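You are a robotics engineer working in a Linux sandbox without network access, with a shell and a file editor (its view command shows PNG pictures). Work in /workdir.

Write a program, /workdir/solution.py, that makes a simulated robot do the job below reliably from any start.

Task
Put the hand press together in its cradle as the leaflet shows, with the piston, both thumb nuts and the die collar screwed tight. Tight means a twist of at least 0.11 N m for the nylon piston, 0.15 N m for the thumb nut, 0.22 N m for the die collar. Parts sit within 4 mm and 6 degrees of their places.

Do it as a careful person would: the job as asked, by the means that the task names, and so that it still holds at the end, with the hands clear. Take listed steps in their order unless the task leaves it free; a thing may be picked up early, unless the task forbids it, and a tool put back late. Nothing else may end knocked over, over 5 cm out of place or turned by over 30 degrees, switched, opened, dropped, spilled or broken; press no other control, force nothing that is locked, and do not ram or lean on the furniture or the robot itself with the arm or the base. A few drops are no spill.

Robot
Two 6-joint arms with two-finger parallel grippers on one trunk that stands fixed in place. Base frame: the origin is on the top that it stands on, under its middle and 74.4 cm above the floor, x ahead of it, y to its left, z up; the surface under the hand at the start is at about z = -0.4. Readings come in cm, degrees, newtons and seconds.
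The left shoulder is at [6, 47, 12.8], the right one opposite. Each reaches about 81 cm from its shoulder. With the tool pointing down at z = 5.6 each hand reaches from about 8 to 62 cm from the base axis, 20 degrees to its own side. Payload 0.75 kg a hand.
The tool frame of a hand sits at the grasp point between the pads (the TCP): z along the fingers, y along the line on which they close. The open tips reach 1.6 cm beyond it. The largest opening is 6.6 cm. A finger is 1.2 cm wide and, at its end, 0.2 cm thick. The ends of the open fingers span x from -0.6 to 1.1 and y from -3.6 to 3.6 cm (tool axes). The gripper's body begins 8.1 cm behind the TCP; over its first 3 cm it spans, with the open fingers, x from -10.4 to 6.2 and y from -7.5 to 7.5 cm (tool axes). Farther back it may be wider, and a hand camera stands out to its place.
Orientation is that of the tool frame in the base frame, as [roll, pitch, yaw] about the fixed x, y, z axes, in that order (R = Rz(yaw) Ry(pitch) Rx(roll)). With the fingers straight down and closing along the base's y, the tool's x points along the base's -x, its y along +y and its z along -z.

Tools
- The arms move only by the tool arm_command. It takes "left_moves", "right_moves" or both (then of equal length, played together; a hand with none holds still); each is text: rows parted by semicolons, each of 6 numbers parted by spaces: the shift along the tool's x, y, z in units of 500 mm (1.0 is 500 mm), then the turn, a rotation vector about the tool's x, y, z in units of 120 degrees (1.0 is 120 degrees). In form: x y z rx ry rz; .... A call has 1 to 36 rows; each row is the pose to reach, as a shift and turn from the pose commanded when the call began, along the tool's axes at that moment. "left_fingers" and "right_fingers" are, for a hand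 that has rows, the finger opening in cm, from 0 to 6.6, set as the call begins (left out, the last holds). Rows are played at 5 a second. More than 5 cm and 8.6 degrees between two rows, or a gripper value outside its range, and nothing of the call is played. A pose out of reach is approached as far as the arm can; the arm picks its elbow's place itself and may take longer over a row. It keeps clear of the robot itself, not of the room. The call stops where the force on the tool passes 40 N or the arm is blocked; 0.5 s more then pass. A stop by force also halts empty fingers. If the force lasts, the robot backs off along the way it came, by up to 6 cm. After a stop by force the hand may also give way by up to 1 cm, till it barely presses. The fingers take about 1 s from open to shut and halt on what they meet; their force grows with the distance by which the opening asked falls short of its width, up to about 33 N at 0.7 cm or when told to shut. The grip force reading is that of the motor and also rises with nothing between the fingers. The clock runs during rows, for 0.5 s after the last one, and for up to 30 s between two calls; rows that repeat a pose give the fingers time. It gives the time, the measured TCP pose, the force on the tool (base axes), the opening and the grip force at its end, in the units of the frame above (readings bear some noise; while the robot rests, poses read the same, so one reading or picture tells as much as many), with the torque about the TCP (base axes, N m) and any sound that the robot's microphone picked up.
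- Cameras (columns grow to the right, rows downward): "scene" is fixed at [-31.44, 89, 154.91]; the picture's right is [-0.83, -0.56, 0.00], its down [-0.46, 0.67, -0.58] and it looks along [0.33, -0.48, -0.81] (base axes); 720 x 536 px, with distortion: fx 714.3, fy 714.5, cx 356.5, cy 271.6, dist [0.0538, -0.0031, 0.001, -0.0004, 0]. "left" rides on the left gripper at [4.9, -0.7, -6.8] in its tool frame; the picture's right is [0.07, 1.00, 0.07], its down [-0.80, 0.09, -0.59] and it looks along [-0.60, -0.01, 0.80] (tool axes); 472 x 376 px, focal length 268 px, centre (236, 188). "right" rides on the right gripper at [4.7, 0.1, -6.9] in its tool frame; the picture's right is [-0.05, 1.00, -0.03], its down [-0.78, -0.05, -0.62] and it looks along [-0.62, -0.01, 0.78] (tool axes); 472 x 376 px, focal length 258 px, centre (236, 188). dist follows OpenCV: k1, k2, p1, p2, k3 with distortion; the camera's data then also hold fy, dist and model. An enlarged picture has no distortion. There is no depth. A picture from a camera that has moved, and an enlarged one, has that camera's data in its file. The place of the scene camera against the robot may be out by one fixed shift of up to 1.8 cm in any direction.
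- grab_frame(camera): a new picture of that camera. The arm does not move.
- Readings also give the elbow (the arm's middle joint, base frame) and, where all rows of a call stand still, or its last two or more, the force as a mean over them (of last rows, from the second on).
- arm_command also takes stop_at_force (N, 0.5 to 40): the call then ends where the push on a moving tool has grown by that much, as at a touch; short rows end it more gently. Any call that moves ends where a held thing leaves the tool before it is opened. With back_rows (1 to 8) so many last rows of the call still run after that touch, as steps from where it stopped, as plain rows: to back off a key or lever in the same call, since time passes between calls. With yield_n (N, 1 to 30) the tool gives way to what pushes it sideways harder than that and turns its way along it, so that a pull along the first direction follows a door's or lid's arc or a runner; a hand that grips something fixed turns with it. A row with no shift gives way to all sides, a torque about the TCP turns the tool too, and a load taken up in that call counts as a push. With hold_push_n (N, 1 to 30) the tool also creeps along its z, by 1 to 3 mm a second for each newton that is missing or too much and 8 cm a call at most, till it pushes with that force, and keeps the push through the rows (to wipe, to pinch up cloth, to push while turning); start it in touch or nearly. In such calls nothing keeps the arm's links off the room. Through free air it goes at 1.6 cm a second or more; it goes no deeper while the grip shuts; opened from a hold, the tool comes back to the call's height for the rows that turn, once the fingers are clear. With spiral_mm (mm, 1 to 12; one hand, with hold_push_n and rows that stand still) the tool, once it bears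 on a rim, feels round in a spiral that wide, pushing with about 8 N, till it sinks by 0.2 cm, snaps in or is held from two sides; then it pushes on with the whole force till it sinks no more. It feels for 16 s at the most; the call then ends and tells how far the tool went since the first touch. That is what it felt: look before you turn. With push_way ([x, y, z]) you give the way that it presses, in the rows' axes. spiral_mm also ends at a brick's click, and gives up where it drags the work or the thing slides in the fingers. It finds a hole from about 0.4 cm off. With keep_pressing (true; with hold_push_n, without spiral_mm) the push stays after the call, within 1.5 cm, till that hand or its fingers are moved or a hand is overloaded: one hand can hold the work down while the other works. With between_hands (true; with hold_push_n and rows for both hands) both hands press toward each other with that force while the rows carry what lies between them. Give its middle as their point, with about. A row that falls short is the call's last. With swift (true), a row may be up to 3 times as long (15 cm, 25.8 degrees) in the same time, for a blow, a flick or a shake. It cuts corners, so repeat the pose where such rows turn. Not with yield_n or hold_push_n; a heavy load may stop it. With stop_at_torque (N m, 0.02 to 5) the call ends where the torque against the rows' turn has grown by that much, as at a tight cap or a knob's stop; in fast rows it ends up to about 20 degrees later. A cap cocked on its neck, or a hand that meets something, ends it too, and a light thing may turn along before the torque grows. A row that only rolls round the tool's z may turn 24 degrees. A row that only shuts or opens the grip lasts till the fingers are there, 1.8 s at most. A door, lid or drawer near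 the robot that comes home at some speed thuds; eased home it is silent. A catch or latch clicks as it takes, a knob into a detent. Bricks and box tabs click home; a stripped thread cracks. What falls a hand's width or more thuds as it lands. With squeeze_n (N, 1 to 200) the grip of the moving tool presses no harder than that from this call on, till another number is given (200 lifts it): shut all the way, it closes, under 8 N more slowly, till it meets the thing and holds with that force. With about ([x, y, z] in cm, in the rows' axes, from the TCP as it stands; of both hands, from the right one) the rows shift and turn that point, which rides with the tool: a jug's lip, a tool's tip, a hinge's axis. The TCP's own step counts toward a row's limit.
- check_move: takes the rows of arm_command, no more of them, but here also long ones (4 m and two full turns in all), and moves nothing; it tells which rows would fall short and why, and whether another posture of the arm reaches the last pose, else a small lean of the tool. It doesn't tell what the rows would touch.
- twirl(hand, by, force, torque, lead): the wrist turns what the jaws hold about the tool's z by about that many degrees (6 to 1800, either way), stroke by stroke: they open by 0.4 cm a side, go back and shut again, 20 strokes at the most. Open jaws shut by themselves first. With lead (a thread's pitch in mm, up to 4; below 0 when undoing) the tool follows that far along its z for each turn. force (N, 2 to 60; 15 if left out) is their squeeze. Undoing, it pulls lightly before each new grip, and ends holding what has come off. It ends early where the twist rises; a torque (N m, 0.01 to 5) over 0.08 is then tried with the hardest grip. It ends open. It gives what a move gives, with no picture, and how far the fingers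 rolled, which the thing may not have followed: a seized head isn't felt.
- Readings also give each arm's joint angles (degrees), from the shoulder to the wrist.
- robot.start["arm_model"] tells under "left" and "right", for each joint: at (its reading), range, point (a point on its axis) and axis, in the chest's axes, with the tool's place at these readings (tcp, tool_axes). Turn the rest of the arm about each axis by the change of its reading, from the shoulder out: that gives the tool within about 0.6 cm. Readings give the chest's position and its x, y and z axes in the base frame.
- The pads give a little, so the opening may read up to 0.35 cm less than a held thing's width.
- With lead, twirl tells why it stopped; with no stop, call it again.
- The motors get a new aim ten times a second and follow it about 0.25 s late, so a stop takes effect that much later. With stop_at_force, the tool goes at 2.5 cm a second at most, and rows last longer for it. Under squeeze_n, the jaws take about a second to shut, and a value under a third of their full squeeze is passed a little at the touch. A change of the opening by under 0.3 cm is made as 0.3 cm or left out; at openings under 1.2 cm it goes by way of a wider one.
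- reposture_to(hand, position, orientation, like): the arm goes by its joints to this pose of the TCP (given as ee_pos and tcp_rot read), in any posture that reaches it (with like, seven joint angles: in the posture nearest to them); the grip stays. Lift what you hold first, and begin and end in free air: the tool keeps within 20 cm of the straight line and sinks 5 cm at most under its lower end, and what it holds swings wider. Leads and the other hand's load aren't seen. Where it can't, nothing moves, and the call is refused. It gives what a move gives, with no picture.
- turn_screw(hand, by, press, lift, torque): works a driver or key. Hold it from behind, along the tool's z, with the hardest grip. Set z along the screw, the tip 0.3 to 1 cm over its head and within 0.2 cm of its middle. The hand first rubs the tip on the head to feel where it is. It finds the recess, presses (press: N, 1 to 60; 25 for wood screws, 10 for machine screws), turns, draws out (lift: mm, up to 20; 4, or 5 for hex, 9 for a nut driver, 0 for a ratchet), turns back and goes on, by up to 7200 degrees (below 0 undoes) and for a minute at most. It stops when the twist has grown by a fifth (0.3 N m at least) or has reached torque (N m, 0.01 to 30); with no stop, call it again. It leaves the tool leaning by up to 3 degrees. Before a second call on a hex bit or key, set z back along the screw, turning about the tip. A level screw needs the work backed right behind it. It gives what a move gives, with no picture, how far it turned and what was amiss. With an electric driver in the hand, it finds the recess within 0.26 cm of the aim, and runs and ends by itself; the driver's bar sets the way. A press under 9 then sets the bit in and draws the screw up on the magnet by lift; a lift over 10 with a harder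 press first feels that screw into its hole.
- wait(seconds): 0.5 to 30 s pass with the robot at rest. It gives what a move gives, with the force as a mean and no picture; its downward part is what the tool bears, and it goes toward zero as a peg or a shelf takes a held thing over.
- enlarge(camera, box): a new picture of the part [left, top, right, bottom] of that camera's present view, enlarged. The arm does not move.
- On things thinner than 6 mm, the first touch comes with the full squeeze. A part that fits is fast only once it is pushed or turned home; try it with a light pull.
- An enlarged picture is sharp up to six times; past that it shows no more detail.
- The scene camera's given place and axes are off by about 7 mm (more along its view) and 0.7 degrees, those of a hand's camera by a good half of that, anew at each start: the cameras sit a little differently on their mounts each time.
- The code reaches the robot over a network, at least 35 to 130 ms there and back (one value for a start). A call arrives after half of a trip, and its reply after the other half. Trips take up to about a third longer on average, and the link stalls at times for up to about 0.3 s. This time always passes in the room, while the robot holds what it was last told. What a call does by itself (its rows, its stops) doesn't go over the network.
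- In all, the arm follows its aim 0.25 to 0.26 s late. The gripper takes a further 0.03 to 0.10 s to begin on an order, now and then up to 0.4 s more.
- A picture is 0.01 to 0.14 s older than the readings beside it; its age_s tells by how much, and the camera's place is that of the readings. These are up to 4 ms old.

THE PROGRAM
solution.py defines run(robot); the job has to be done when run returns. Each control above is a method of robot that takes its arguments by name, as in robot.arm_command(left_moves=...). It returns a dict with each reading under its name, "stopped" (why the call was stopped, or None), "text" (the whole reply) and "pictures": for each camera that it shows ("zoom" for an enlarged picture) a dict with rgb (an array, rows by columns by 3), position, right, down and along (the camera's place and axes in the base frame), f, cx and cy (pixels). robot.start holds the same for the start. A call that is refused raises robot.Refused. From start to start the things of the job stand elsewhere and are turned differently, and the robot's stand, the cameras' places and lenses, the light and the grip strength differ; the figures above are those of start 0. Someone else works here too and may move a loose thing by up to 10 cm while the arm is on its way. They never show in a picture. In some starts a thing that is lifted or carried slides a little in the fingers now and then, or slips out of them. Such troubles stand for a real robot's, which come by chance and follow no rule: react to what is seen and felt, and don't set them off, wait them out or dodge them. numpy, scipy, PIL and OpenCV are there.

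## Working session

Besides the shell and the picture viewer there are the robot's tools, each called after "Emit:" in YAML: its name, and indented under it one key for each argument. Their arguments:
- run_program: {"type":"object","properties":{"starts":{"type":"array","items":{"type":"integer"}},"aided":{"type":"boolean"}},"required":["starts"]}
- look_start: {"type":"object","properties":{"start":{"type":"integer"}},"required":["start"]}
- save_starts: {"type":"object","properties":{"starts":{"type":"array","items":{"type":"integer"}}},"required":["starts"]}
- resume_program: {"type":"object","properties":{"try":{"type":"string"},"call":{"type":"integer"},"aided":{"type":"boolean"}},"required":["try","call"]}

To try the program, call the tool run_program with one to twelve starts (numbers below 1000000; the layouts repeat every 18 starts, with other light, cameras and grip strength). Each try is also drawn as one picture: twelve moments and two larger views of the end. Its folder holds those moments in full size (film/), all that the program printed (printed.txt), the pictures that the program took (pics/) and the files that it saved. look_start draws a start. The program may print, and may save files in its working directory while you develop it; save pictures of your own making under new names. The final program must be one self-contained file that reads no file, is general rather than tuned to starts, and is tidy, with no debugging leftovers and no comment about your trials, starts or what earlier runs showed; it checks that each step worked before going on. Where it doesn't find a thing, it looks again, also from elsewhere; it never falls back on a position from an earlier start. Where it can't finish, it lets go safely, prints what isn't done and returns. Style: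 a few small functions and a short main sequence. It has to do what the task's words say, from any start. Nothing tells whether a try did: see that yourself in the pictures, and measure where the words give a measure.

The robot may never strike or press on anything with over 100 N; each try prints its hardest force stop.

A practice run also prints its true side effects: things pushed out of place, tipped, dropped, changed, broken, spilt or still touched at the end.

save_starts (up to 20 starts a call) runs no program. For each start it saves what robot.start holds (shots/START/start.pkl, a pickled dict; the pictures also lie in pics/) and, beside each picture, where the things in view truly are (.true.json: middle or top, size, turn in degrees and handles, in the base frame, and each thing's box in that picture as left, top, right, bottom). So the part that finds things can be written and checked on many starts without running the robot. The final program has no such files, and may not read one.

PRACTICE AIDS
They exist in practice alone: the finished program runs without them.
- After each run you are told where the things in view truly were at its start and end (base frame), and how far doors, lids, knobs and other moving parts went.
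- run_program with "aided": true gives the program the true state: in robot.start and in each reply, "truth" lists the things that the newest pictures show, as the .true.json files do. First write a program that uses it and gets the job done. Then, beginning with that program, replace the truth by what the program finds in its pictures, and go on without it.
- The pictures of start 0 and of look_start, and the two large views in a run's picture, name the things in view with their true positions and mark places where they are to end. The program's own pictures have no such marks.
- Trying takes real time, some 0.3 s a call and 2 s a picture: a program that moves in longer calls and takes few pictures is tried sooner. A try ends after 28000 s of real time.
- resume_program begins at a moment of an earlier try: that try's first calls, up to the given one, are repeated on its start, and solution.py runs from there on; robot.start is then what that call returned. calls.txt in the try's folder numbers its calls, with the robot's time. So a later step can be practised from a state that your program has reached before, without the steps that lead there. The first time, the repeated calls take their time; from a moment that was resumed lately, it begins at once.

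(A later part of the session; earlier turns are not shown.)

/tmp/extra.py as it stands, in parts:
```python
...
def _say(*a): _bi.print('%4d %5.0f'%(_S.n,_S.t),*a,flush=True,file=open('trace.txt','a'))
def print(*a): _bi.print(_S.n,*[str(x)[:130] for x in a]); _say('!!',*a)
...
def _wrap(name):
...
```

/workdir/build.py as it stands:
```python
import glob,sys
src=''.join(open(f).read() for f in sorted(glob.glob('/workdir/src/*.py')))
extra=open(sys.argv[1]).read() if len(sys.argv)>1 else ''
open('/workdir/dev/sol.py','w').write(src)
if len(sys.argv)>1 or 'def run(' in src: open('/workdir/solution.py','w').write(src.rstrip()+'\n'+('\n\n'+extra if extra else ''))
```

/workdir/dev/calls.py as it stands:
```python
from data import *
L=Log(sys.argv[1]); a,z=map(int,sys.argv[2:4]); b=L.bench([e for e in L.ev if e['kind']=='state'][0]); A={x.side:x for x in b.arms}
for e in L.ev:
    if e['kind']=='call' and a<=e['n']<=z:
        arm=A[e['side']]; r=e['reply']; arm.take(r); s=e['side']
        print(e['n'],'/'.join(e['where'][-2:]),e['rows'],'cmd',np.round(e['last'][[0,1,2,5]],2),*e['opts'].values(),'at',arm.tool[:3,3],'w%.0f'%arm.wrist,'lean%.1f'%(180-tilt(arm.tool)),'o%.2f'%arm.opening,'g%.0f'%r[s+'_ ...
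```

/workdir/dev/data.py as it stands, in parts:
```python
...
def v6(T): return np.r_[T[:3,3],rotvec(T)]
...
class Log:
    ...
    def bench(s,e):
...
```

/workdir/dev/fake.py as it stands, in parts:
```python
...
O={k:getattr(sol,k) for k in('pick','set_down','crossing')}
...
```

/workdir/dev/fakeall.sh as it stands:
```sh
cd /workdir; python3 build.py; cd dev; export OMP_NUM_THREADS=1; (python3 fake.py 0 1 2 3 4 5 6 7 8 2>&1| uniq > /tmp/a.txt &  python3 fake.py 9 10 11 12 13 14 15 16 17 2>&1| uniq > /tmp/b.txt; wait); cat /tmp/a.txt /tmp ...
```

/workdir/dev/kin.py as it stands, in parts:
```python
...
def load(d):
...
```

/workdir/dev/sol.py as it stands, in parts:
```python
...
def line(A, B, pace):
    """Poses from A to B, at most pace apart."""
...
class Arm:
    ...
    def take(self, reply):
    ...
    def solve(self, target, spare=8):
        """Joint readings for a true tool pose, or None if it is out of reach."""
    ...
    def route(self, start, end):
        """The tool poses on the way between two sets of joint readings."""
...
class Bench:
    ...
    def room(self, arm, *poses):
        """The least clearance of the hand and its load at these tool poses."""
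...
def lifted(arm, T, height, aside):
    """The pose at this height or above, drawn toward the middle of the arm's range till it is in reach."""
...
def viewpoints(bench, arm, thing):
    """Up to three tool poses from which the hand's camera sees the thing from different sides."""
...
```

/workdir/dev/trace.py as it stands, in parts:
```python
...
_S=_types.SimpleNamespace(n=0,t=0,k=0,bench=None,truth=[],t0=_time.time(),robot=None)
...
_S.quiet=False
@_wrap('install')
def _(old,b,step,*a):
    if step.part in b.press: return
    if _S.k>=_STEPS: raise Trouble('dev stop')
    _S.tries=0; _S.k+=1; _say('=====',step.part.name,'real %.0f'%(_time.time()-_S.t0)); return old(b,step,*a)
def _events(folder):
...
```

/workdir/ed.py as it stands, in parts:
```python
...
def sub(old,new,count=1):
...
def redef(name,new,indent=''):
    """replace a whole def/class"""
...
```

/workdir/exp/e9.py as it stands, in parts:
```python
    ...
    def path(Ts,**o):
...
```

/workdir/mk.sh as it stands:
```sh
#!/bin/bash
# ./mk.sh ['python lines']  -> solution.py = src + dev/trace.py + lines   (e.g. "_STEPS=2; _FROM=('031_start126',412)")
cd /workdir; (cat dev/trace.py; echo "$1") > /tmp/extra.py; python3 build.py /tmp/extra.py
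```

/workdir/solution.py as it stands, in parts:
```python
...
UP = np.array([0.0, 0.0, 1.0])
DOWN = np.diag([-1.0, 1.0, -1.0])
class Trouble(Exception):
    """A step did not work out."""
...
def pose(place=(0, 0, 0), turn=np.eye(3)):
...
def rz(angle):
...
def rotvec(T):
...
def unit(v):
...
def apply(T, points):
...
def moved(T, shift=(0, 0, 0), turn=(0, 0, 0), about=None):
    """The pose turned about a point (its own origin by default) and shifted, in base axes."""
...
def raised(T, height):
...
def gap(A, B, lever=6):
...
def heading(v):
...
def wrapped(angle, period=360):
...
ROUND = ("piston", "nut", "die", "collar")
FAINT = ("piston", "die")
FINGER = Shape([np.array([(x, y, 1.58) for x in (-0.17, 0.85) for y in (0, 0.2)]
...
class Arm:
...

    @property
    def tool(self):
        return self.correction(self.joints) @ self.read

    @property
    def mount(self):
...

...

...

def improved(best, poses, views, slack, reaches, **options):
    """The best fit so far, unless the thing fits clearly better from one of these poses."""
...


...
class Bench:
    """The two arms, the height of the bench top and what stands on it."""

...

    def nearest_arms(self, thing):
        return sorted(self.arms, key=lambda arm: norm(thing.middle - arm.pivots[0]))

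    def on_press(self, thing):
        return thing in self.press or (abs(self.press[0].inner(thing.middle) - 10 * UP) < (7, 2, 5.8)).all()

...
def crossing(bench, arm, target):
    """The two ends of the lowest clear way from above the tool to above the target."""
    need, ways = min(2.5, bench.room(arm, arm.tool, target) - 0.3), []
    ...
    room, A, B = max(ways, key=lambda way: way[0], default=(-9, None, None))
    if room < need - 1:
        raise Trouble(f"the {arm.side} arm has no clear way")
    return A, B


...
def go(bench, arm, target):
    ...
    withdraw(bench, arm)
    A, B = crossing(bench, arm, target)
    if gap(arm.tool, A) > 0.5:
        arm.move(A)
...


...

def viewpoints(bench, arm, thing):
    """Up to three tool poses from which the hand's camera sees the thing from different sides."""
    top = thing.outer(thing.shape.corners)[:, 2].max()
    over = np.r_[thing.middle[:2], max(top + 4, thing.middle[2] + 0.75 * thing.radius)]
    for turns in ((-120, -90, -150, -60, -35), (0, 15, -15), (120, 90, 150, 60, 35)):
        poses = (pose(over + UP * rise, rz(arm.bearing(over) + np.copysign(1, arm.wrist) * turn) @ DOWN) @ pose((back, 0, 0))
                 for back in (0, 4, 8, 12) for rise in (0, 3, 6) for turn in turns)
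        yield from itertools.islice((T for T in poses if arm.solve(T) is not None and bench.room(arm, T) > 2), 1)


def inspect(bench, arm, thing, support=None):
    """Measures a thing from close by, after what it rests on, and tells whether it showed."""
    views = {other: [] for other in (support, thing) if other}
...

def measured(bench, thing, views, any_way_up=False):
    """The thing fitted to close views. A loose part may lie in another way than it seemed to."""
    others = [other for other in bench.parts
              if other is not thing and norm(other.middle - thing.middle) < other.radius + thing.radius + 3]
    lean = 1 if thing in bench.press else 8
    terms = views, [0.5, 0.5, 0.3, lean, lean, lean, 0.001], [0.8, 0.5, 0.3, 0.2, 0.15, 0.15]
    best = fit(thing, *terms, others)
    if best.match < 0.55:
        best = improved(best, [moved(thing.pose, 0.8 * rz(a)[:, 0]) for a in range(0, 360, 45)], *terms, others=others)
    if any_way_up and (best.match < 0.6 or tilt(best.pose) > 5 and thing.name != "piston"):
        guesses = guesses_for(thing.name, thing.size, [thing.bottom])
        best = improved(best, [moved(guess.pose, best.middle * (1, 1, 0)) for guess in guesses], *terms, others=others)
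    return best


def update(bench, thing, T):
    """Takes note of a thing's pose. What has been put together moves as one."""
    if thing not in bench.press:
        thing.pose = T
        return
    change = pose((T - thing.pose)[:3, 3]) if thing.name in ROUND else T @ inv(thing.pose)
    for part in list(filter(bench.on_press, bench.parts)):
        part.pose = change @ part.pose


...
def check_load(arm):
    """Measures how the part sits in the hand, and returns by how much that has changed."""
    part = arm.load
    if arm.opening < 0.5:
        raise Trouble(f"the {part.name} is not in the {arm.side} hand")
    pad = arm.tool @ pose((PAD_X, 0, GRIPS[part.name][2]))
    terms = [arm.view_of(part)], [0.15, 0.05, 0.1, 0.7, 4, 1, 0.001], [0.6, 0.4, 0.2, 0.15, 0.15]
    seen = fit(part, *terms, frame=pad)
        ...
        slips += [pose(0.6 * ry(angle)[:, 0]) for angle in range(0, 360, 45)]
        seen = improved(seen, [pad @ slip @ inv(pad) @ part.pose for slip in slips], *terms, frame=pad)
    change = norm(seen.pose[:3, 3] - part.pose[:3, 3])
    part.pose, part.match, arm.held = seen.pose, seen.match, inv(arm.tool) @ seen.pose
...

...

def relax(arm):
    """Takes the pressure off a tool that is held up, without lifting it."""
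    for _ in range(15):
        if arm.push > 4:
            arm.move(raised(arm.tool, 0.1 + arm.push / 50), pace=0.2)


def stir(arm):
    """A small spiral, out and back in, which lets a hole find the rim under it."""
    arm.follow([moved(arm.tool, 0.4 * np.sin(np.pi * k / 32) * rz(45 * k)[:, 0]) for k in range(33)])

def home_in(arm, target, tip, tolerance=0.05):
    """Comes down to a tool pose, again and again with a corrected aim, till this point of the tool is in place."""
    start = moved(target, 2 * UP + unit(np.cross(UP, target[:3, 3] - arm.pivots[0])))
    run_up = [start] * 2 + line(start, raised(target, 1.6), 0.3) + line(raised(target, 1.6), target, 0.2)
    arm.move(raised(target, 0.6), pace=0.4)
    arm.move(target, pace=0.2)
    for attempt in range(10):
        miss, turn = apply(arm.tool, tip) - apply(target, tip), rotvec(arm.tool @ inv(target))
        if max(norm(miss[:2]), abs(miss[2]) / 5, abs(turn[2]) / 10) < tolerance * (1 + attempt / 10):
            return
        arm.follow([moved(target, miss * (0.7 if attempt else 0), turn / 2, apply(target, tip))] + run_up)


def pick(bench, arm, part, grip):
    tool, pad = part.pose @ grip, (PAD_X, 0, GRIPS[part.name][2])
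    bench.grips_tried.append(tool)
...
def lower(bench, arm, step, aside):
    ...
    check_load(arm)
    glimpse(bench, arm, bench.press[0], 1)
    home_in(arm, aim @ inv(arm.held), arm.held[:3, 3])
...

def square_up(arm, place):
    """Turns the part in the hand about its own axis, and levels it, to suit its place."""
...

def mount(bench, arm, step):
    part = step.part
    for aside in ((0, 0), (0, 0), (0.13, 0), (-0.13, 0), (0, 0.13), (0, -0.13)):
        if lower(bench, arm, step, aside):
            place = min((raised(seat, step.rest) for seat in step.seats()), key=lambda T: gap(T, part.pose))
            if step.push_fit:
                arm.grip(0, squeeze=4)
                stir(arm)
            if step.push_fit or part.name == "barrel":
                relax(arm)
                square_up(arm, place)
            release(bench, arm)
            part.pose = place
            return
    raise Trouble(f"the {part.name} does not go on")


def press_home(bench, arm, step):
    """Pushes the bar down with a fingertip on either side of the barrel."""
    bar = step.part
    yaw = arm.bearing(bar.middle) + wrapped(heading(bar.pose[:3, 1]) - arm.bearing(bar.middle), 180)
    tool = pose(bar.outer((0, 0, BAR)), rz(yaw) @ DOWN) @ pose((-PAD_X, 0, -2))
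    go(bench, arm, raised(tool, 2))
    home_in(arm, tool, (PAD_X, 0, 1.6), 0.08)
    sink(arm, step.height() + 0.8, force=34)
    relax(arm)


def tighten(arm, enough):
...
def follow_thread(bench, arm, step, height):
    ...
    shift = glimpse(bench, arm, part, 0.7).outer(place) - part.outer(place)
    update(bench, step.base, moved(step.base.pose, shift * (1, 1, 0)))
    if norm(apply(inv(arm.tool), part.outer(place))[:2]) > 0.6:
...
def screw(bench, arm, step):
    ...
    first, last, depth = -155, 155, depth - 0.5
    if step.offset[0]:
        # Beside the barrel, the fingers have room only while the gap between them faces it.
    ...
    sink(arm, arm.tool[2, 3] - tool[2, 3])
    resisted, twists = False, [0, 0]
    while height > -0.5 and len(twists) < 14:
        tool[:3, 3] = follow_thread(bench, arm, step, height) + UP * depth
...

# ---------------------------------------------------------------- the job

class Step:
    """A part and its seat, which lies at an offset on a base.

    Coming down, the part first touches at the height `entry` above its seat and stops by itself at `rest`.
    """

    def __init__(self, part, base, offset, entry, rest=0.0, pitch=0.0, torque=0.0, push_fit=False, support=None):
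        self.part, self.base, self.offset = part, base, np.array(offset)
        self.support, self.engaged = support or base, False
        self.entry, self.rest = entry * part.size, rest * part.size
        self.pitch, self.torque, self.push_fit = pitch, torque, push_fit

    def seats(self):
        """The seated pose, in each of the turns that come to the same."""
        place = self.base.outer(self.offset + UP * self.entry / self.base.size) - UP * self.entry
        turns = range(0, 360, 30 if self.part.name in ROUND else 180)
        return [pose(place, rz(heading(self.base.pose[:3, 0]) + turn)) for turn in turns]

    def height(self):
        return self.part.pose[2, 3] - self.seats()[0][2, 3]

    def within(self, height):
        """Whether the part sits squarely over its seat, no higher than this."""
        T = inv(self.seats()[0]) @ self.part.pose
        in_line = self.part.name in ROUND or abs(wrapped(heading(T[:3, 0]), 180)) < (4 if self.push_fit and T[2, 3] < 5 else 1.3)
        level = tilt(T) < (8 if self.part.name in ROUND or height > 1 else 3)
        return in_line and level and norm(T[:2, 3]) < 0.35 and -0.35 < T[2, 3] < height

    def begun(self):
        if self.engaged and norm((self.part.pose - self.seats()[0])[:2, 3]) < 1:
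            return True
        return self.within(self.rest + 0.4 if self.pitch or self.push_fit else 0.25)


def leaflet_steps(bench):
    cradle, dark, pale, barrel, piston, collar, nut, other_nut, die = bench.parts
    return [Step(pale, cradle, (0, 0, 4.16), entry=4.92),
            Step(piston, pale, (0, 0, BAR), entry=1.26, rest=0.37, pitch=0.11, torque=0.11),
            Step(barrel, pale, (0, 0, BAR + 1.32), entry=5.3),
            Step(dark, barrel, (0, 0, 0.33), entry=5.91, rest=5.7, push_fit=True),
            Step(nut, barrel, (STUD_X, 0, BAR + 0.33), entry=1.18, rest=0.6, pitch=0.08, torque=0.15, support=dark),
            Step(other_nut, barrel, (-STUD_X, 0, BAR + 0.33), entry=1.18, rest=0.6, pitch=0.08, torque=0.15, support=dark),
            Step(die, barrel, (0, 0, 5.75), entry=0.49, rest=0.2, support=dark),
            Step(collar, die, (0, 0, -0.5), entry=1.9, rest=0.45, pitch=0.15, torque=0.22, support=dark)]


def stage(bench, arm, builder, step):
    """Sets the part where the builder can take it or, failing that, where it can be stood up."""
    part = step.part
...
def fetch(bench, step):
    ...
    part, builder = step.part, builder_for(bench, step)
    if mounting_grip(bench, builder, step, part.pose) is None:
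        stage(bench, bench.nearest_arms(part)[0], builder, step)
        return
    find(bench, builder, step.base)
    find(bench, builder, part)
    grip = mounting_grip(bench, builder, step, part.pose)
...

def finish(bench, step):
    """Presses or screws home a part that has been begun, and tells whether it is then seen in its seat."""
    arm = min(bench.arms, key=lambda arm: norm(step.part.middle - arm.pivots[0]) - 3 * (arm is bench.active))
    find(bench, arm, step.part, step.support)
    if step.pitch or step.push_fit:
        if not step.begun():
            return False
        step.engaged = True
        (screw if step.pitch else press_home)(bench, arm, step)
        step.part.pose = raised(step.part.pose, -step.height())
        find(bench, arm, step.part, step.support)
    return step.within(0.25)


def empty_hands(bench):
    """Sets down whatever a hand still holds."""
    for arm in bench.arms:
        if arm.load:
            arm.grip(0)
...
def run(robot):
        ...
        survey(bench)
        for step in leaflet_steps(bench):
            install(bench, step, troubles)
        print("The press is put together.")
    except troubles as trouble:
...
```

```bash
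cd /workdir && cat > dev/t_way.py <<'E'
from data import *
import sol
L=Log('039_start171'); e=[e for e in L.ev if e['kind']=='state' and e['state']['n']==387][0]; b=L.bench(e); arm=b.arms[1]
arm.take([c for c in L.ev if c['kind']=='call' and c['n']<=387 and c['side']=='left'][-1]['reply'])
print(v6(arm.tool),arm.joints)
for T in viewpoints(b,arm,b.parts[4]):
    print('T',T[:3,3],arm.solve(T),b.room(arm,T))
T=next(viewpoints(b,arm,b.parts[4]))
for aside,height in itertools.product((0,6,12),(0,9,13,17,21,25,30)):
    A,B=(lifted(arm,U,height,aside) for U in (arm.tool,T))
    if A is None or B is None: print(aside,height,None); continue
    across=arm.route(*(arm.solve(U,spare=0)+arm.errors[:6] for U in (A,B)))
    print(aside,height,B[:3,3],np.round([b.room(arm,*line(arm.tool,A,2)),b.room(arm,*across),b.room(arm,*line(B,T,2))],2))
E
python3 dev/t_way.py
```

```text
[  22.9     3.94   15.29 -178.84   13.64   -0.18] [  68.4   21.6   74.1    1.2   83.5 -120.9]
T [11.95 -8.98  9.8 ] [ 83.61  47.98  39.     1.62  91.74 -90.99] 2.1161688035924833
T [11.95 -8.98  9.8 ] [83.61 48.05 38.87  1.66 91.84 -0.99] 3.180314809839982
T [11.95 -8.98  9.8 ] [ 83.59  48.01  38.94   1.7   91.74 118.99] 2.6389948213945216
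0 0 [11.95 -8.98  9.8 ] [6.   0.54 2.12]
0 9 [11.95 -8.98  9.8 ] [6.   0.54 2.12]
0 13 [11.95 -8.98 13.  ] [6.   0.73 2.12]
0 17 [12.81 -7.17 17.  ] [ 6.   -0.09  0.41]
0 21 [13.66 -5.37 21.  ] [ 6.   -0.95 -0.95]
0 25 [14.52 -3.56 25.  ] [ 6.   -1.54 -1.54]
0 30 [17.08  1.87 30.  ] [ 6.    1.2  -1.54]
6 0 [14.52 -3.56  9.8 ] [ 5.29 -1.54 -1.54]
6 9 [14.52 -3.56  9.8 ] [ 5.29 -1.54 -1.54]
6 13 [14.52 -3.56 13.  ] [ 5.29 -1.54 -1.54]
6 17 [14.52 -3.56 17.  ] [ 6.   -1.54 -1.54]
6 21 [14.52 -3.56 21.  ] [ 6.   -1.54 -1.54]
6 25 [14.52 -3.56 25.  ] [ 6.   -1.54 -1.54]
6 30 [17.08  1.87 30.  ] [ 6.    1.2  -1.54]
12 0 [17.08  1.87  9.8 ] [ 5.21  1.2  -1.54]
12 9 [17.08  1.87  9.8 ] [ 5.21  1.2  -1.54]
12 13 [17.08  1.87 13.  ] [ 5.21  1.2  -1.44]
12 17 [17.08  1.87 17.  ] [ 5.78  1.2  -1.44]
12 21 [17.08  1.87 21.  ] [ 6.    1.2  -1.48]
12 25 [17.08  1.87 25.  ] [ 6.    1.2  -1.54]
12 30 [17.08  1.87 30.  ] [ 6.    1.2  -1.54]
```

```bash
cd /workdir && for r in 165 167 168 169 170 171 174 175 176 177 179; do echo -n "$r: "; grep -E "=====|tighten|finish (piston|nut|collar)" runs/039_start$r/trace.txt | awk '/=====/{if($4!="pale"&&$4!="dark"&&$4!="barrel"&&$4!="die")printf " | %s",$4} /tighten/{printf " %s",$4} /finish/{printf " %s",substr($5,1,1)}'; echo; done; grep -h TEXT runs/039_start1*/trace.txt | cut -c12-120 | sed 's/[0-9]//g' | sort | uniq -c | sort -rn | head; grep -E "tighten" runs/039_start165/trace.txt runs/039_start176/trace.txt -h | sed 's/  */ /g; s/0\././g'
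```

```text
165:  | piston 0.25 T | nut 0.28 T | nut 0.24 T | collar 0.47 T
167:  | piston 0.20 T | nut 0.31 T | nut 0.29 T | collar 0.58 T
168:  | piston 0.25 T | nut 0.19 T | nut 0.21 T | collar 0.46 T
169:  | piston 0.22 T | nut 0.22 T | nut 0.20 T | collar 0.31 T
170:  | piston 0.18 T | nut 0.11 0.11 0.08 0.12 0.22 T | nut 0.23 F 0.29 F 0.22 F 0.23 F 0.22 F 0.31 F 0.35 F
171:  | piston 0.23 T
174:  | piston 0.23 T | nut 0.19 T | nut 0.26 T | collar 0.41 T
175:  | piston 0.19 T | nut 0.28 T | nut 0.24 T | collar 0.28 T
176:  | piston 0.21 T | nut 0.36 T | nut 0.24 T | collar 0.37 T
177:  | piston 0.20 T
179:  | piston 0.26 T | nut 0.22 T | nut 0.23 T | collar 0.46 T
      1       TEXT left hand out of reach, approached as far as the arm can: row  (row : the arm is stretched; sh
      1       TEXT heard: thud
 530 609 tighten .25 [ .03 -. -.03 -.02 .25 .17 .25]
1158 1345 tighten .28 [ .01 -.02 .02 .05 .02 -.02 .05 .2 .3 .34]
1454 1741 tighten .24 [ .03 .02 . -.02 .05 .03 -.11 -.01 .1 .24 .33]
1674 2012 tighten .47 [-. .06 -.02 .04 .19 . .16 .26 .49 .59]
 652 820 tighten .21 [.02 .01 .07 .01 .24 .19 .25]
1286 1611 tighten .36 [-. -. .04 -. .32 .36 .39]
1576 2018 tighten .24 [. .02 .02 .04 .38 .26 .23]
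1892 2501 tighten .37 [-.01 .03 .03 .02 .35 .24 .04 .12 .14 .27 .39 .52]
```

```bash
cd /workdir && f(){ python3 dev/calls.py 039_start$1 $2 $3 | sed -E 's/ at \[[^]]*\]//; s/cmd \[ *[-0-9.]+ +[-0-9.]+ +[-0-9.]+ +/[/; s/lean[0-9.]+ //' | cut -c1-110; echo; }; f 165 520 531; f 176 1276 1287; f 176 1566 1577; f 176 1878 1893
```

```text
521 screw/roll 7 [-84.6] w-155 o3.06 g0 F [1 0 0] tw0.01 
522 move/follow 2 [-0.  ] w-155 o3.06 g0 F [2 2 2] tw0.00 
523 r/roll 3 [2.9] w-153 o3.06 g0 F [-2 -2  0] tw0.03 
524 r/roll 3 [2.9] w-150 o3.06 g0 F [-2 -3 -2] tw-0.00 
525 r/roll 3 [2.9] w-147 o3.06 g0 F [-3 -4 -2] tw-0.03 
526 r/roll 3 [2.9] w-144 o3.06 g0 F [ 0 -1  1] tw-0.02 
527 tighten/grip 4 [0.] 200 0.0 w-144 o2.03 g33 F [-2 -4 -1] tw-0.00 
528 r/roll 3 [2.9] w-142 o2.03 g33 F [-3 -4  0] tw0.25 
529 r/roll 3 [2.9] w-139 o2.03 g32 F [2 1 2] tw0.17 
530 r/roll 3 [2.9] w-137 o2.03 g34 F [-2 -4  0] tw0.25 
531 screw/grip 4 [0.] 200 3.0103760400192687 w-137 o3.02 g0 F [ 0 -1  1] tw0.01 

1276 screw/grip 4 [0.] 200 2.9728296166317705 w-67 o2.96 g0 F [1 2 1] tw0.01 
1278 screw/roll 3 [-4.97] w-72 o2.96 g0 F [0 0 0] tw-0.02 
1279 r/roll 3 [2.9] w-69 o2.96 g0 F [-1 -1 -1] tw-0.00 
1280 r/roll 3 [2.9] w-66 o2.96 g0 F [1 0 1] tw-0.00 
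1281 r/roll 3 [2.9] w-63 o2.96 g0 F [1 0 1] tw0.04 
1282 r/roll 3 [2.9] w-60 o2.96 g0 F [1 1 0] tw-0.00 
1283 tighten/grip 4 [0.] 200 0.0 w-61 o1.96 g33 F [-1 -2  0] tw0.02 
1284 r/roll 3 [2.9] w-60 o1.96 g33 F [0 0 0] tw0.32 
1285 r/roll 3 [2.9] w-57 o1.96 g33 F [ 0 -3  0] tw0.36 
1286 r/roll 3 [2.9] w-54 o1.96 g33 F [2 1 0] tw0.39 
1287 screw/grip 4 [0.] 200 2.9728296166317705 w-52 o2.96 g0 F [1 2 1] tw-0.00 

1566 screw/grip 4 [0.] 200 2.9727824803019915 w-33 o2.96 g0 F [0 0 0] tw0.02 
1568 screw/roll 5 [-47.66] w-80 o2.96 g0 F [1 1 0] tw-0.01 
1569 r/roll 3 [2.9] w-78 o2.96 g0 F [1 1 1] tw0.00 
1570 r/roll 3 [2.9] w-75 o2.96 g0 F [0 0 0] tw0.02 
1571 r/roll 3 [2.9] w-72 o2.96 g0 F [-3 -4 -1] tw0.02 
1572 r/roll 3 [2.9] w-70 o2.96 g0 F [1 2 1] tw0.04 
1573 tighten/grip 4 [0.] 200 0.0 w-70 o2.04 g33 F [0 0 1] tw0.04 
1574 r/roll 3 [2.9] w-68 o2.04 g33 F [-2 -3  1] tw0.38 
1575 r/roll 3 [2.9] w-66 o2.06 g32 F [-2 -3  0] tw0.26 
1576 r/roll 3 [2.9] w-62 o2.07 g33 F [-1 -1  0] tw0.23 
1577 screw/grip 4 [0.] 200 2.9727824803019915 w-61 o2.98 g0 F [1 1 1] tw0.04 

1878 screw/roll 4 [-34.3] w-155 o4.67 g0 F [0 0 0] tw0.01 
1879 move/follow 2 [0.  ] w-155 o4.67 g0 F [0 0 1] tw0.00 
1880 r/roll 3 [2.9] w-153 o4.67 g0 F [1 2 1] tw-0.01 
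1881 r/roll 3 [2.9] w-150 o4.67 g0 F [3 4 2] tw0.03 
1882 r/roll 3 [2.9] w-146 o4.67 g0 F [-1  0 -1] tw0.03 
1883 r/roll 3 [2.9] w-144 o4.67 g0 F [4 4 1] tw0.02 
1884 tighten/grip 4 [0.] 200 0.0 w-144 o3.83 g33 F [3 3 1] tw0.02 
1885 r/roll 3 [2.9] w-143 o3.83 g33 F [2 0 0] tw0.35 
1886 r/roll 3 [2.9] w-139 o3.83 g33 F [4 2 0] tw0.24 
1887 r/roll 3 [2.9] w-135 o3.77 g31 F [4 3 0] tw0.04 
1888 r/roll 3 [2.9] w-133 o3.74 g30 F [2 2 1] tw0.12 
1889 r/roll 3 [2.9] w-130 o3.72 g30 F [ 2  0 -1] tw0.14 
1890 r/roll 3 [2.9] w-128 o3.72 g29 F [-1  0  0] tw0.27 
1891 r/roll 3 [2.9] w-126 o3.72 g29 F [ 0 -1  0] tw0.39 
1892 r/roll 3 [2.9] w-124 o3.72 g30 F [2 1 0] tw0.52 
1893 screw/grip 4 [0.] 200 4.696625516478242 w-120 o4.73 g0 F [3 6 1] tw0.00 
```

```bash
cd /workdir && cat ed.py && cat dev/fake.py | head -70
```

```text
import glob
def sub(old,new,count=1):
    hits=[f for f in glob.glob('/workdir/src/*.py')+['/workdir/dev/trace.py','/workdir/dev/fake.py'] if old in open(f).read()]
    assert len(hits)==1,(hits,old)
    s=open(hits[0]).read(); assert s.count(old)==count,(s.count(old),old)
    open(hits[0],'w').write(s.replace(old,new))
def redef(name,new,indent=''):
    """replace a whole def/class"""
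    import re
    pat=re.compile(r'^%s(def|class) %s\b.*?(?=\n+^%s\S|\n+^\S|\n*\Z)'%(indent,name,indent),re.S|re.M)
    hits=[f for f in glob.glob('/workdir/src/*.py') if pat.search(open(f).read())]; assert len(hits)==1,(name,hits)
    s=open(hits[0]).read(); assert len(pat.findall(s))==1,name
    open(hits[0],'w').write(pat.sub(lambda m:new.strip('\n'),s))
"""kinematic fake: tests the planner only"""
import sys,pickle,time,types; sys.path.insert(0,'/workdir/dev')
import sol; from sol import *
np.set_printoptions(precision=1,suppress=True,linewidth=200)
class Refused(Exception): pass
class Fake:
    Refused=Refused
    def __init__(s):
        s.start=pickle.load(open('/workdir/dev/cal/start108.pkl','rb')); s.t=0; s.calls=0
        s.k={a:Arm(s,a) for a in('left','right')}; s.open={'left':6.6,'right':6.6}
    def reply(s):
        r=dict(stopped=None,t=s.t)
        for a,k in s.k.items():
            T=k.chain(k.joints)[0]; q=np.zeros(7); q[JOINTS]=k.joints
            r.update({a+'_ee_pos':T[:3,3],a+'_tcp_rot':Rotation.from_matrix(T[:3,:3]).as_euler('xyz',degrees=True),a+'_joint angles':q,a+'_opening':s.open[a],a+'_ft_force':[0,0,0],a+'_torque':np.zeros(3)})
        return r
    def check_move(s,**o):
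        a='left' if 'left_moves' in o else 'right'; k=s.k[a]; v=np.array(o[a+'_moves'].split(),float); s.checks+=1
        P=apply(k.chain(k.joints)[0]@pose(v[:3]*50,rot(v[3:]*120)),hand_points(s.open[a]))
        return dict(text='no clear posture' if norm(P-k.pivots[0]*(1,1,0),axis=1).min()<12.2 else '')
    checks=0
    def arm_command(s,**o):
        a='left' if 'left_moves' in o else 'right'; k=s.k[a]; T0=k.chain(k.joints)[0]; prev=np.eye(4); rows=o[a+'_moves'].split(';'); s.calls+=1
        assert len(rows)<=36,len(rows)
        if a+'_fingers' in o: s.open[a]=o[a+'_fingers'] or s.width
        for row in rows:
            v=np.array(row.split(),float); S=pose(v[:3]*50,rot(v[3:]*120)); D=inv(prev)@S; prev=S; w=rotvec(D)
            assert norm(D[:3,3])<5 and norm(w)<(24 if norm(w[:2])<.01 else 8.6),(D[:3,3],w)
            target=T0@S; q=k.joints.copy()
            for _ in range(30):
                T,axes,piv=k.chain(q); miss=np.r_[target[:3,3]-T[:3,3],.3*rotvec(target@inv(T))]
                if norm(miss)<.002: break
                J=np.r_[np.radians(np.cross(axes,T[:3,3]-piv)).T,.3*axes.T]; st=np.linalg.solve(J.T@J+1e-4*np.eye(6),J.T@miss); q=np.clip(q+st*min(1,10/abs(st).max()),*k.limits.T)
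            if norm(miss)>.1: print('      SHORT',a,target[:3,3],miss,q)
            k.joints=q; s.t+=.2
        s.t+=.6
        return dict(s.reply(),stopped='torque grew' if 'stop_at_torque' in o else None)
def world(n):
    th=[Thing(*a) for a in pickle.load(open(f'/workdir/dev/cal/things{n}.pkl','rb'))]; x,z=pickle.load(open(f'/workdir/dev/cal/{n}.pkl','rb'))
    if n==116: th[-2].pose=moved(resting('die',th[0].size,rz(0)@ry(36),z).pose,[44.8,-14.1,0])
    return th,x,z
def play(n,change=None,verbose=False):
    th,x,z=world(n); rb=Fake(); log=[]
    if change: change(th,z)
    def survey(b):
        for a in b.arms: a.errors=x[a.side]; a.take(rb.reply()); park(b,a)
        b.table=z; b.parts=[t for t in th if t.name not in('board','leaflet')]; b.press=b.parts[:1]
        dark,pale=b.parts[1].pose,b.parts[2].pose; along=dark[:3,0]+pale[:3,0]*np.sign(dark[:3,0]@pale[:3,0])
        b.fixtures=[Thing("robot",pose(UP*z),1),Thing("rack",pose(np.r_[(dark+pale)[:2,3]/2,z],rz(heading(along))),1)]+[t for t in th if t.name in('board','leaflet')]
    def measured(b,t,views,*a):
        if len(views)<2 and sys._getframe(1).f_code.co_name!='glimpse': log.append(f'({len(views)} views of {t.name})')
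        if t.name=='die' and t.middle[2]>9: t.pose=raised(t.pose,-.1)
        return Thing(t.name,t.pose,t.size,1. if views else 0)
    def pick_(b,arm,part,G):
        rb.width=width(part); log.append('%s:%s'%(arm.side[0].upper(),part.name[:4])+('/%.0f'%(180-tilt(G)) if tilt(G)<179 else '')+(' s%.1f'%c if (c:=strain(b,arm,part,part.pose,G))>3 else '')); O['pick'](b,arm,part,G)
    def set_down_(b,arm,*a):
        p=arm.load; O['set_down'](b,arm,*a); p.pose=raised(p.pose,b.table-p.bottom); log.append('>(%.0f,%.0f)'%tuple(p.middle[:2])+('t%.0f'%tilt(p.pose) if tilt(p.pose)>5 else ''))
    def crossing_(b,arm,target):
        A,B=O['crossing'](b,arm,target); r=b.room(arm,*line(arm.tool,A,1),*arm.route(*(arm.solve(T,0)+arm.errors[:6] for T in(A,B))),*line(B,target,1))
        if r<.6: log.append('[room %.1f %s->%s]'%(r,arm.tool[:3,3],target[:3,3]))
        return A,B
    sol.survey=survey; sol.measured=measured; sol.check_load=lambda arm:0; sol.tighten=lambda a,n:1; Arm.view_of=lambda a,t:None; sol.pick=pick_; sol.set_down=set_down_; sol.crossing=crossing_
    sol.print=lambda *a:log.append('\n    !! '+' '.join(map(str,a))) if 'together' not in a[0] else log.append('OK')
    t=time.time(); sol.run(rb); print(f'L{n%18} t{rb.t:.0f} c{rb.calls}+{rb.checks} cpu{time.time()-t:.0f}',' '.join(log),flush=True)
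O={k:getattr(sol,k) for k in('pick','set_down','crossing')}
if __name__=='__main__':
    for n in map(int,sys.argv[1:]): play(108+n)
```

```bash
cd /workdir && cat > /tmp/e.py <<'E'
import sys,glob; sys.path.insert(0,'/workdir')
from ed import *
# fitting
sub('FAINT = ("piston", "die")','FAINT = ("piston", "die", "cradle")')
redef('improved','''
def improved(best, poses, gain, views, slack, reaches, **options):
    """The best fit so far, unless the thing fits better by this gain from one of these poses."""
    guesses = sorted((fit(best.at(T), views, slack, reaches[:3], **options) for T in poses), key=lambda g: -g.match)
    other = max((fit(guess, views, slack, reaches, **options) for guess in guesses[:3]), key=lambda g: g.match)
    return other if other.match > max(best.match + gain, 0.48) else best
''')
sub('''    def nearest_arms(self, thing):''','''    @property
    def cradle(self):
        return self.press[0]

    def nearest_arms(self, thing):''')
sub('abs(self.press[0].inner','abs(self.cradle.inner')
sub('''"""The two arms, the height of the bench top and what stands on it."""''','''"""The two arms, the height of the bench top and what stands on it. `press` lists what is put together so far."""''')
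sub('''from above the tool to above the target."""''','''from above the tool to above the target, if there is one."""''')
sub('''    if room < need - 1:
        raise Trouble(f"the {arm.side} arm has no clear way")
    return A, B''','''    return (A, B) if room >= need - 1 else None''')
sub('''    A, B = crossing(bench, arm, target)
''','''    way = crossing(bench, arm, target)
    if not way:
        raise Trouble(f"the {arm.side} arm has no clear way")
    A, B = way
''')
redef('viewpoints','''
def viewpoints(bench, arm, thing):
    """Up to three tool poses from which the hand's camera sees the thing from different sides."""
    top, way_round = thing.outer(thing.shape.corners)[:, 2].max(), np.copysign(1, arm.wrist)
    over = np.r_[thing.middle[:2], max(top + 4, thing.middle[2] + 0.75 * thing.radius)]
    for turns in ((-120, -90, -150, -60, -35), (0, 15, -15), (120, 90, 150, 60, 35)):
        for back, rise, turn in itertools.product((0, 4, 8, 12), (0, 3, 6), turns):
            T = pose(over + UP * rise, rz(arm.bearing(over) + way_round * turn) @ DOWN) @ pose((back, 0, 0))
            if arm.solve(T) is not None and bench.room(arm, T) > 2 and crossing(bench, arm, T):
                yield T
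                break
''')
redef('inspect','#DEL')
sub('#DEL\n\n\n','')
redef('measured','''
def measured(bench, thing, views, any_way_up=False):
    """The thing fitted to close views. A loose part may lie in another way than it seemed to."""
    others = [other for other in bench.parts
              if other is not thing and norm(other.middle - thing.middle) < other.radius + thing.radius + 3]
    lean = 1 if thing in bench.press else 8
    terms = views, [0.5, 0.5, 0.3, lean, lean, lean, 0.001], [0.8, 0.5, 0.3, 0.2, 0.15, 0.15]
    best = fit(thing, *terms, others)
    if best.match < 0.55 and thing not in bench.press[1:]:
        shifts = [0.8 * rz(angle)[:, 0] for angle in range(0, 360, 45)] + [0.8 * UP, -0.8 * UP]
        best = improved(best, [moved(thing.pose, shift) for shift in shifts], 0.05, *terms, others=others)
    if any_way_up and (best.match < 0.6 or tilt(best.pose) > 5 and thing.name != "piston"):
        guesses = guesses_for(thing.name, thing.size, [thing.bottom])
        best = improved(best, [moved(g.pose, best.middle * (1, 1, 0)) for g in guesses], 0.03, *terms, others=others)
    return best
''')
redef('update','''
def update(bench, thing, T):
    """Takes note of a thing's pose. The cradle takes along what stands in it."""
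    change = T @ inv(thing.pose)
    for part in list(filter(bench.on_press, bench.parts)) if thing is bench.cradle else [thing]:
        part.pose = change @ part.pose
''')
redef('find','''
def find(bench, arm, wanted):
    """Measures a thing from close by, after the cradle if it stands in that.

    If one of them has gone it is searched for, or no longer counts as fitted, and the caller has to plan anew.
    """
    views = {thing: [] for thing in (bench.cradle if bench.on_press(wanted) else wanted, wanted)}
    for T in viewpoints(bench, arm, wanted):
        go(bench, arm, T)
        for thing in views:
            views[thing].append(arm.view_of(thing))
    for thing in views:
        seen = measured(bench, thing, views[thing], thing.name in SMALL_PARTS and not bench.on_press(thing))
        fitted = thing in bench.press[1:]
        if thing.doubts(seen) or fitted and norm(seen.middle - thing.middle) > 0.6:
            if not fitted:
                seek(bench, thing, everywhere=thing.misses % 2 == 1)
            elif thing is bench.press[-1]:
                bench.press.pop()
            thing.misses += 1
            raise Trouble(f"the {thing.name} was not where it was expected")
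        thing.misses = 0
        update(bench, thing, seen.pose)
''')
# handling
sub('''        seen = improved(seen, [pad @ slip @ inv(pad) @ part.pose for slip in slips], *terms, frame=pad)
    change = norm(seen.pose[:3, 3] - part.pose[:3, 3])''','''        seen = improved(seen, [pad @ slip @ inv(pad) @ part.pose for slip in slips], 0.08, *terms, frame=pad)
    change = norm((seen.pose - part.pose)[:3, 3] * (1, 1, 0.15))''')
sub('''and returns by how much that has changed."""''','''and returns by how much that has changed, mainly sideways."""''')
redef('home_in','''
def home_in(arm, target, tip, tolerance=0.05):
    """Comes down to a tool pose, again and again with a corrected aim, till this point of the tool is in place."""
    start = moved(target, 2 * UP + unit(np.cross(UP, target[:3, 3] - arm.pivots[0])))
    run_up = line(target, start, 0.6)[1:] + line(start, raised(target, 1.6), 0.3) + line(raised(target, 1.6), target, 0.2)
    arm.move(raised(target, 0.6), pace=0.4)
    arm.move(raised(arm.tool, (target - arm.tool)[2, 3]), pace=0.2)
    miss = turn = np.zeros(3)
    for attempt in range(10):
        arm.follow([moved(target, 0.75 * miss, turn / 2, apply(target, tip))] + run_up)
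        miss, turn = apply(arm.tool, tip) - apply(target, tip), rotvec(arm.tool @ inv(target))
        if max(norm(miss[:2]), abs(miss[2]) / 5, abs(turn[2]) / 10) < tolerance * (1 + attempt / 10):
            return
''')
sub('''def pick(bench, arm, part, grip):
''','''def take_hold(bench, arm, part, grip, squeeze):
''')
sub('''    relax(arm)
    arm.grip(0)
    arm.load, arm.held = part, inv(arm.tool) @ part.pose
    arm.held[1, 3] -= (arm.held @ grip)[1, 3]
''','''    relax(arm)
    arm.grip(0, squeeze)
    arm.load, arm.held = part, inv(arm.tool) @ part.pose
    arm.held[1, 3] -= (arm.held @ grip)[1, 3]


def pick(bench, arm, part, grip):
    take_hold(bench, arm, part, grip, squeeze=200)
''')
sub('''    part = arm.load
    place = free_place(bench, arm, taker, part, inv(arm.held), suits)
    if place is None:
        raise Trouble(f"there is no place for the {part.name}")
    go(bench, arm, raised(place @ inv(arm.held), HOVER + 0.5))''','''    def hover(T):
        return raised(T @ inv(arm.held), HOVER + 0.5)

    part = arm.load
    withdraw(bench, arm)
    place = free_place(bench, arm, taker, part, inv(arm.held), lambda T: suits(T) and crossing(bench, arm, hover(T)))
    if place is None:
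        raise Trouble(f"there is no place for the {part.name}")
    go(bench, arm, hover(place))''')
sub('glimpse(bench, arm, bench.press[0], 1)','glimpse(bench, arm, bench.cradle, 1)')
redef('square_up','''
def skew(bench, part):
    """The turn that would bring a part level and into line with the cradle."""
    yaw = heading(part.pose[:3, 0])
    return rotvec(rz(yaw + wrapped(heading(bench.cradle.pose[:3, 0]) - yaw, 180)) @ part.pose[:3, :3].T)


def square_up(bench, arm):
    """Turns the part in the hand about its own axis into line with the cradle, and levels it."""
    for _ in range(3):
        check_load(arm)
        turn, axis = skew(bench, arm.load), arm.load.pose[:3, 3]
        rise = np.cross(np.radians(turn), arm.tool[:3, 3] - axis)[2]
        if abs(turn[2]) < 0.6 and abs(rise) < 0.25:
            return
        arm.settle(moved(arm.tool, UP * rise, UP * turn, axis), 0.06 + arm.load.radius / 200)


def straighten(bench, arm, part, tolerance):
    """Brings the barrel, or the bar on it, into line, so that the bar will pass the studs and the cradle's posts."""
    for _ in range(3):
        options = ranked(grips(part), lambda grip: strain(bench, arm, part, part.pose, grip))
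        if abs(skew(bench, part)[2]) < tolerance or not options:
            return
        take_hold(bench, arm, part, options[0], squeeze=6)
        try:
            square_up(bench, arm)
        finally:
            release(bench, arm)
        find(bench, arm, part)
''')
redef('mount','''
def mount(bench, arm, step):
    part = step.part
    for aside in ((0, 0), (0, 0), (0.13, 0), (-0.13, 0), (0, 0.13), (0, -0.13)):
        if lower(bench, arm, step, aside):
            if step.push_fit:
                arm.grip(0, squeeze=4)
                stir(arm)
            if step.push_fit or part.name == "barrel":
                relax(arm)
                square_up(bench, arm)
            release(bench, arm)
            part.pose = min((raised(seat, step.rest) for seat in step.seats()), key=lambda T: gap(T, part.pose))
            return
    raise Trouble(f"the {part.name} does not go on")
''')
sub('''    bar = step.part
    yaw =''','''    bar = step.part
    straighten(bench, arm, bar, 1.3)
    yaw =''')
sub('''    sink(arm, step.height() + 0.8, force=34)
    relax(arm)
''','''    sink(arm, step.height() + 0.8, force=34)
    relax(arm)
    bar.pose = raised(bar.pose, np.clip((arm.tool - tool)[2, 3] + 0.4, -step.height(), 0))
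''')
sub('update(bench, step.base, moved(step.base.pose, shift * (1, 1, 0)))','update(bench, bench.cradle, moved(bench.cradle.pose, shift * (1, 1, 0)))')
sub('    if step.offset[0]:','    if step.aside:')
sub('''    resisted, twists = False, [0, 0]
''','''    step.engaged, resisted, twists = True, False, [0, 0]
''')
# assembly
redef('Step','''
class Step:
    """A part and its seat on a base: `level` above the cradle's foot, and `aside` from the base's axis.

    Coming down, the part first touches at the height `entry` above its seat and stops by itself at `rest`.
    """

    def __init__(self, cradle, part, base, level, entry, rest=0.0, aside=0.0, pitch=0.0, torque=0.0, push_fit=False):
        self.cradle, self.part, self.base, self.level, self.aside = cradle, part, base, level, aside
        self.entry, self.rest = entry * part.size, rest * part.size
        self.pitch, self.torque, self.push_fit = pitch, torque, push_fit
        self.engaged, self.attempts = False, 0

    def seats(self):
        """The seated pose, in each of the turns that come to the same."""
        level = self.cradle.outer(UP * self.level)
        mouth = self.base.outer((self.aside, 0, self.base.inner(level + UP * self.entry)[2]))
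        turns = range(0, 360, 30 if self.part.name in ROUND else 180)
        return [pose(np.r_[mouth[:2], level[2]], rz(heading(self.cradle.pose[:3, 0]) + turn)) for turn in turns]

    def height(self):
        return self.part.pose[2, 3] - self.seats()[0][2, 3]

    def within(self, height):
        """Whether the part sits squarely over its seat, no higher than this."""
        T, turnable = inv(self.seats()[0]) @ self.part.pose, self.part.name in ROUND
        in_line = turnable or abs(wrapped(heading(T[:3, 0]), 180)) < 15
        level = tilt(T) < (8 if turnable or height > 1 else 3)
        return in_line and level and norm(T[:2, 3]) < (0.8 if self.engaged else 0.5) and -0.35 < T[2, 3] < height

    def begun(self):
        if self.engaged and norm((self.part.pose - self.seats()[0])[:2, 3]) < 1:
            return True
        return self.within(self.rest + 0.4 if self.pitch or self.push_fit else 0.25)
''')
redef('leaflet_steps','''
def leaflet_steps(bench):
    """The steps in the leaflet's order. The first nut is gone over again once the second has drawn the bar down."""
    cradle, dark, pale, barrel, piston, collar, *nuts, die = bench.parts
    first_nut, second_nut = (Step(cradle, nut, barrel, 8.28, entry=1.19, rest=0.58, aside=x, pitch=0.08, torque=0.15)
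                             for nut, x in zip(nuts, (STUD_X, -STUD_X)))
    return [Step(cradle, pale, cradle, 4.12, entry=4.96),
            Step(cradle, piston, pale, 5.44, entry=1.22, rest=0.42, pitch=0.11, torque=0.11),
            Step(cradle, barrel, pale, 6.75, entry=5.27),
            Step(cradle, dark, barrel, 7.08, entry=5.88, rest=5.7, push_fit=True),
            first_nut, second_nut, first_nut,
            Step(cradle, die, barrel, 12.48, entry=0.48, rest=0.2),
            Step(cradle, collar, die, 11.98, entry=1.9, rest=0.45, pitch=0.15, torque=0.22)]
''')
sub('''    if mounting_grip(bench, builder, step, part.pose) is None:
        stage(bench, bench.nearest_arms(part)[0], builder, step)
        return
    find(bench, builder, step.base)
''','''    hides_base = bench.on_press(part) and step.base is not bench.cradle
    if hides_base or mounting_grip(bench, builder, step, part.pose) is None:
        stage(bench, bench.nearest_arms(part)[0], builder, step)
        return
    find(bench, builder, step.base)
    if step.push_fit:
        straighten(bench, builder, step.base, 1)
''')
redef('finish','''
def finish(bench, step):
    """Presses or screws home a part that has been begun, and tells whether it is then seen in its seat."""
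    arm = min(bench.arms, key=lambda arm: norm(step.part.middle - arm.pivots[0]) - 3 * (arm is bench.active))
    find(bench, arm, step.part)
    if not (step.pitch or step.push_fit):
        return step.within(0.25)
    for leeway in (0.15, 0.25, 0.33):
        if not step.begun():
            return False
        (screw if step.pitch else press_home)(bench, arm, step)
        find(bench, arm, step.part)
        if step.within(leeway):
            return True
    if step.push_fit and step.height() > step.rest - 0.5:
        fetch(bench, step)
    return False
''')
redef('install','''
def attempt(bench, step):
    empty_hands(bench)
    if not step.begun():
        fetch(bench, step)
    if step.begun() and finish(bench, step):
        bench.press.append(step.part)
        bench.grips_tried = []


def assemble(bench, troubles):
    """Works at the first step that is not done, till there is none or one has failed too often."""
    steps = leaflet_steps(bench)
    while len(bench.press) <= len(steps):
        step = steps[len(bench.press) - 1]
        step.attempts += 1
        if step.attempts > ATTEMPTS:
            raise Trouble(f"the {step.part.name} could not be fitted")
        try:
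            attempt(bench, step)
        except troubles as trouble:
            print(f"{step.part.name}: {trouble}")
''')
sub('''        for step in leaflet_steps(bench):
            install(bench, step, troubles)
''','''        assemble(bench, troubles)
''')
sub('''# ---------------------------------------------------------------- the job

''','''# ---------------------------------------------------------------- the job

ATTEMPTS = 15


''')
# trace
sub('''@_wrap('install')
def _(old,b,step,*a):
    if step.part in b.press: return
    if _S.k>=_STEPS: raise Trouble('dev stop')
    _S.tries=0; _S.k+=1; _say('=====',step.part.name,'real %.0f'%(_time.time()-_S.t0)); return old(b,step,*a)''','''@_wrap('attempt')
def _(old,b,step):
    if _S.step is not step:
        if _S.k>=_STEPS: raise SystemError('dev stop')
        _S.step=step; _S.tries=0; _S.k+=1; _say('=====',step.part.name,'real %.0f'%(_time.time()-_S.t0))
    return old(b,step)
_S.step=None
@_wrap('straighten')
def _(old,b,arm,p,t):
    y=skew(b,p)[2]; old(b,arm,p,t); _say(' straighten',p.name,'%.1f -> %.1f'%(y,skew(b,p)[2]))
@_wrap('shared_marks')
def _(old,v):
    r=old(v); _say('marks',len(r)); return r''')
sub('''        A,B=O['crossing'](b,arm,target); r=''','''        w=O['crossing'](b,arm,target)
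        if not w or sys._getframe(1).f_code.co_name!='go': return w
        A,B=w; r=''')
E
python3 /tmp/e.py && python3 build.py && grep -n "press\[0\]\|\.offset\|support\|inspect" src/*.py; python3 -m pyflakes solution.py 2>&1 | head; bash dev/fakeall.sh 2>&1 | cut -c1-260
```

```text
src/60_moving.py:15:        return self.press[0]
python3.13: No module named pyflakes
L0 t2994 c1713+4 cpu41 L:pale R:pist/45 s3.9 >(15,-27) R:pist R:barr L:dark R:nut >(15,-0) L:nut R:nut R:die R:coll OK
L1 t3474 c2019+3 cpu55 L:pale R:pist/45 s5.9 >(12,-9) L:pist s3.7 R:barr >(12,-3) L:barr L:dark R:nut >(12,-3) L:nut R:nut R:die >(12,-3) L:die R:coll >(12,-3) L:coll OK
L2 t2851 c1674+11 cpu38 L:pale >(15,-12) R:pale s5.4 R:pist/55 >(24,-42) R:pist R:barr L:dark >(15,-12) R:dark s5.4 R:nut R:nut R:die R:coll OK
L3 t2870 c1698+5 cpu39 L:pale >(12,-6) R:pale s5.3 R:pist/65 >(21,-24) R:pist R:barr L:dark >(12,-6) R:dark s5.3 R:nut R:nut R:die R:coll OK
L4 t2873 c1636+4 cpu38 L:pale >(15,-9) R:pale s5.6 R:pist/65 >(24,-39) R:pist R:barr L:dark >(15,-9) R:dark s5.6 R:nut R:nut R:die R:coll OK
L5 t3769 c2097+2 cpu65 L:pale R:pist/65 s5.5 [room 0.6 [ 45.4 -32.9   7.8]->[14.7 -3.3  7.4]] >(15,-3) L:pist R:barr >(15,-0) L:barr L:dark R:nut >(15,-0) L:nut R:nut >(15,-0) L:nut R:die >(15,-0) L:die R:coll >(15,-0) L:coll OK
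L6 t2901 c1708+10 cpu39 L:pale >(15,-9) R:pale s5.5 R:pist/55 s5.1 >(24,-42) R:pist R:barr L:dark >(15,-9) R:dark s5.5 R:nut R:nut R:die R:coll OK
L7 t3053 c1709+2 cpu46 L:pale R:pist/55 s5.5 >(21,-30) R:pist R:barr L:dark R:nut >(15,-0) L:nut R:nut R:die R:coll OK
L8 t3404 c1890+2 cpu56 L:pale R:pist/55 >(12,-3) L:pist R:barr >(12,-3) L:barr L:dark R:nut >(12,-3) L:nut R:nut >(12,-3) L:nut R:die/35 s4.5 >(15,-3) L:die s3.2 R:coll >(12,-3) L:coll s3.6 OK
L9 t3236 c1872+0 cpu52 L:pale R:pist/90 >(45,-42)t90 R:pist/65 >(12,-6) L:pist R:barr >(12,-3) L:barr L:dark R:nut R:nut >(12,-3) L:nut R:die >(12,-3) L:die s3.2 R:coll >(12,-3) L:coll s3.2 OK
L10 t3264 c1864+2 cpu51 L:pale R:pist/65 s7.5 >(15,-0) L:pist R:barr >(15,-0) L:barr L:dark R:nut >(15,-0) L:nut R:nut/35 >(15,-0) L:nut R:die >(15,-0) L:die R:coll >(15,-0) L:coll s3.4 OK
L11 t3427 c1924+4 cpu51 L:pale R:pist/55 >(18,-30) R:pist R:barr L:dark R:nut >(15,-0) L:nut R:nut R:die R:coll OK
L12 t3056 c1748+5 cpu47 L:pale R:pist/90 >(18,-30)t90 R:pist/65 >(18,-24) R:pist R:barr >(15,-0) L:barr L:dark R:nut R:nut >(15,-0) L:nut R:die R:coll >(15,-0) L:coll s3.3 OK
L13 t3167 c1764+2 cpu50 L:pale R:pist/45 s7.5 >(18,-0) L:pist R:barr >(15,-0) L:barr L:dark R:nut >(15,-0) L:nut R:nut R:die >(15,-0) L:die R:coll >(15,-0) L:coll s3.6 OK
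L14 t2858 c1692+3 cpu40 L:pale >(12,-15) R:pale s5.3 R:pist/55 >(42,-27) R:pist R:barr L:dark >(12,-15) R:dark s5.3 R:nut R:nut R:die R:coll OK
L15 t3099 c1827+5 cpu42 L:pale R:pist/45 s4.1 >(15,-27) R:pist R:barr L:dark R:nut R:nut R:die R:coll OK
L16 t3220 c1850+4 cpu53 L:pale R:pist/55 s3.8 >(12,-3) L:pist R:barr >(15,-0) L:barr L:dark R:nut >(15,-0) L:nut R:nut >(15,-0) L:nut R:die >(15,-0) L:die R:coll/20 s3.2 >(15,-0) L:coll s3.5 OK
L17 t3218 c1779+1 cpu50 L:pale R:pist/45 s3.4 >(21,18) L:pist R:barr >(12,6) L:barr L:dark R:nut >(12,3) L:nut R:nut >(12,-0) L:nut R:die >(12,-0) L:die R:coll >(12,-0) L:coll s3.1 OK
```

```bash
cd /workdir && ./mk.sh "_TRIES=8" && rm -rf dev/src_040 && cp -r src dev/src_040; df -h /workdir | tail -1; du -sh runs; nproc; free -g | head -2
```

```text
/dev/vda        252G  6.6G   75G   9% /
5.0G	runs
2
               total        used        free      shared  buff/cache   available
Mem:               3           0           3           0           0           3
```

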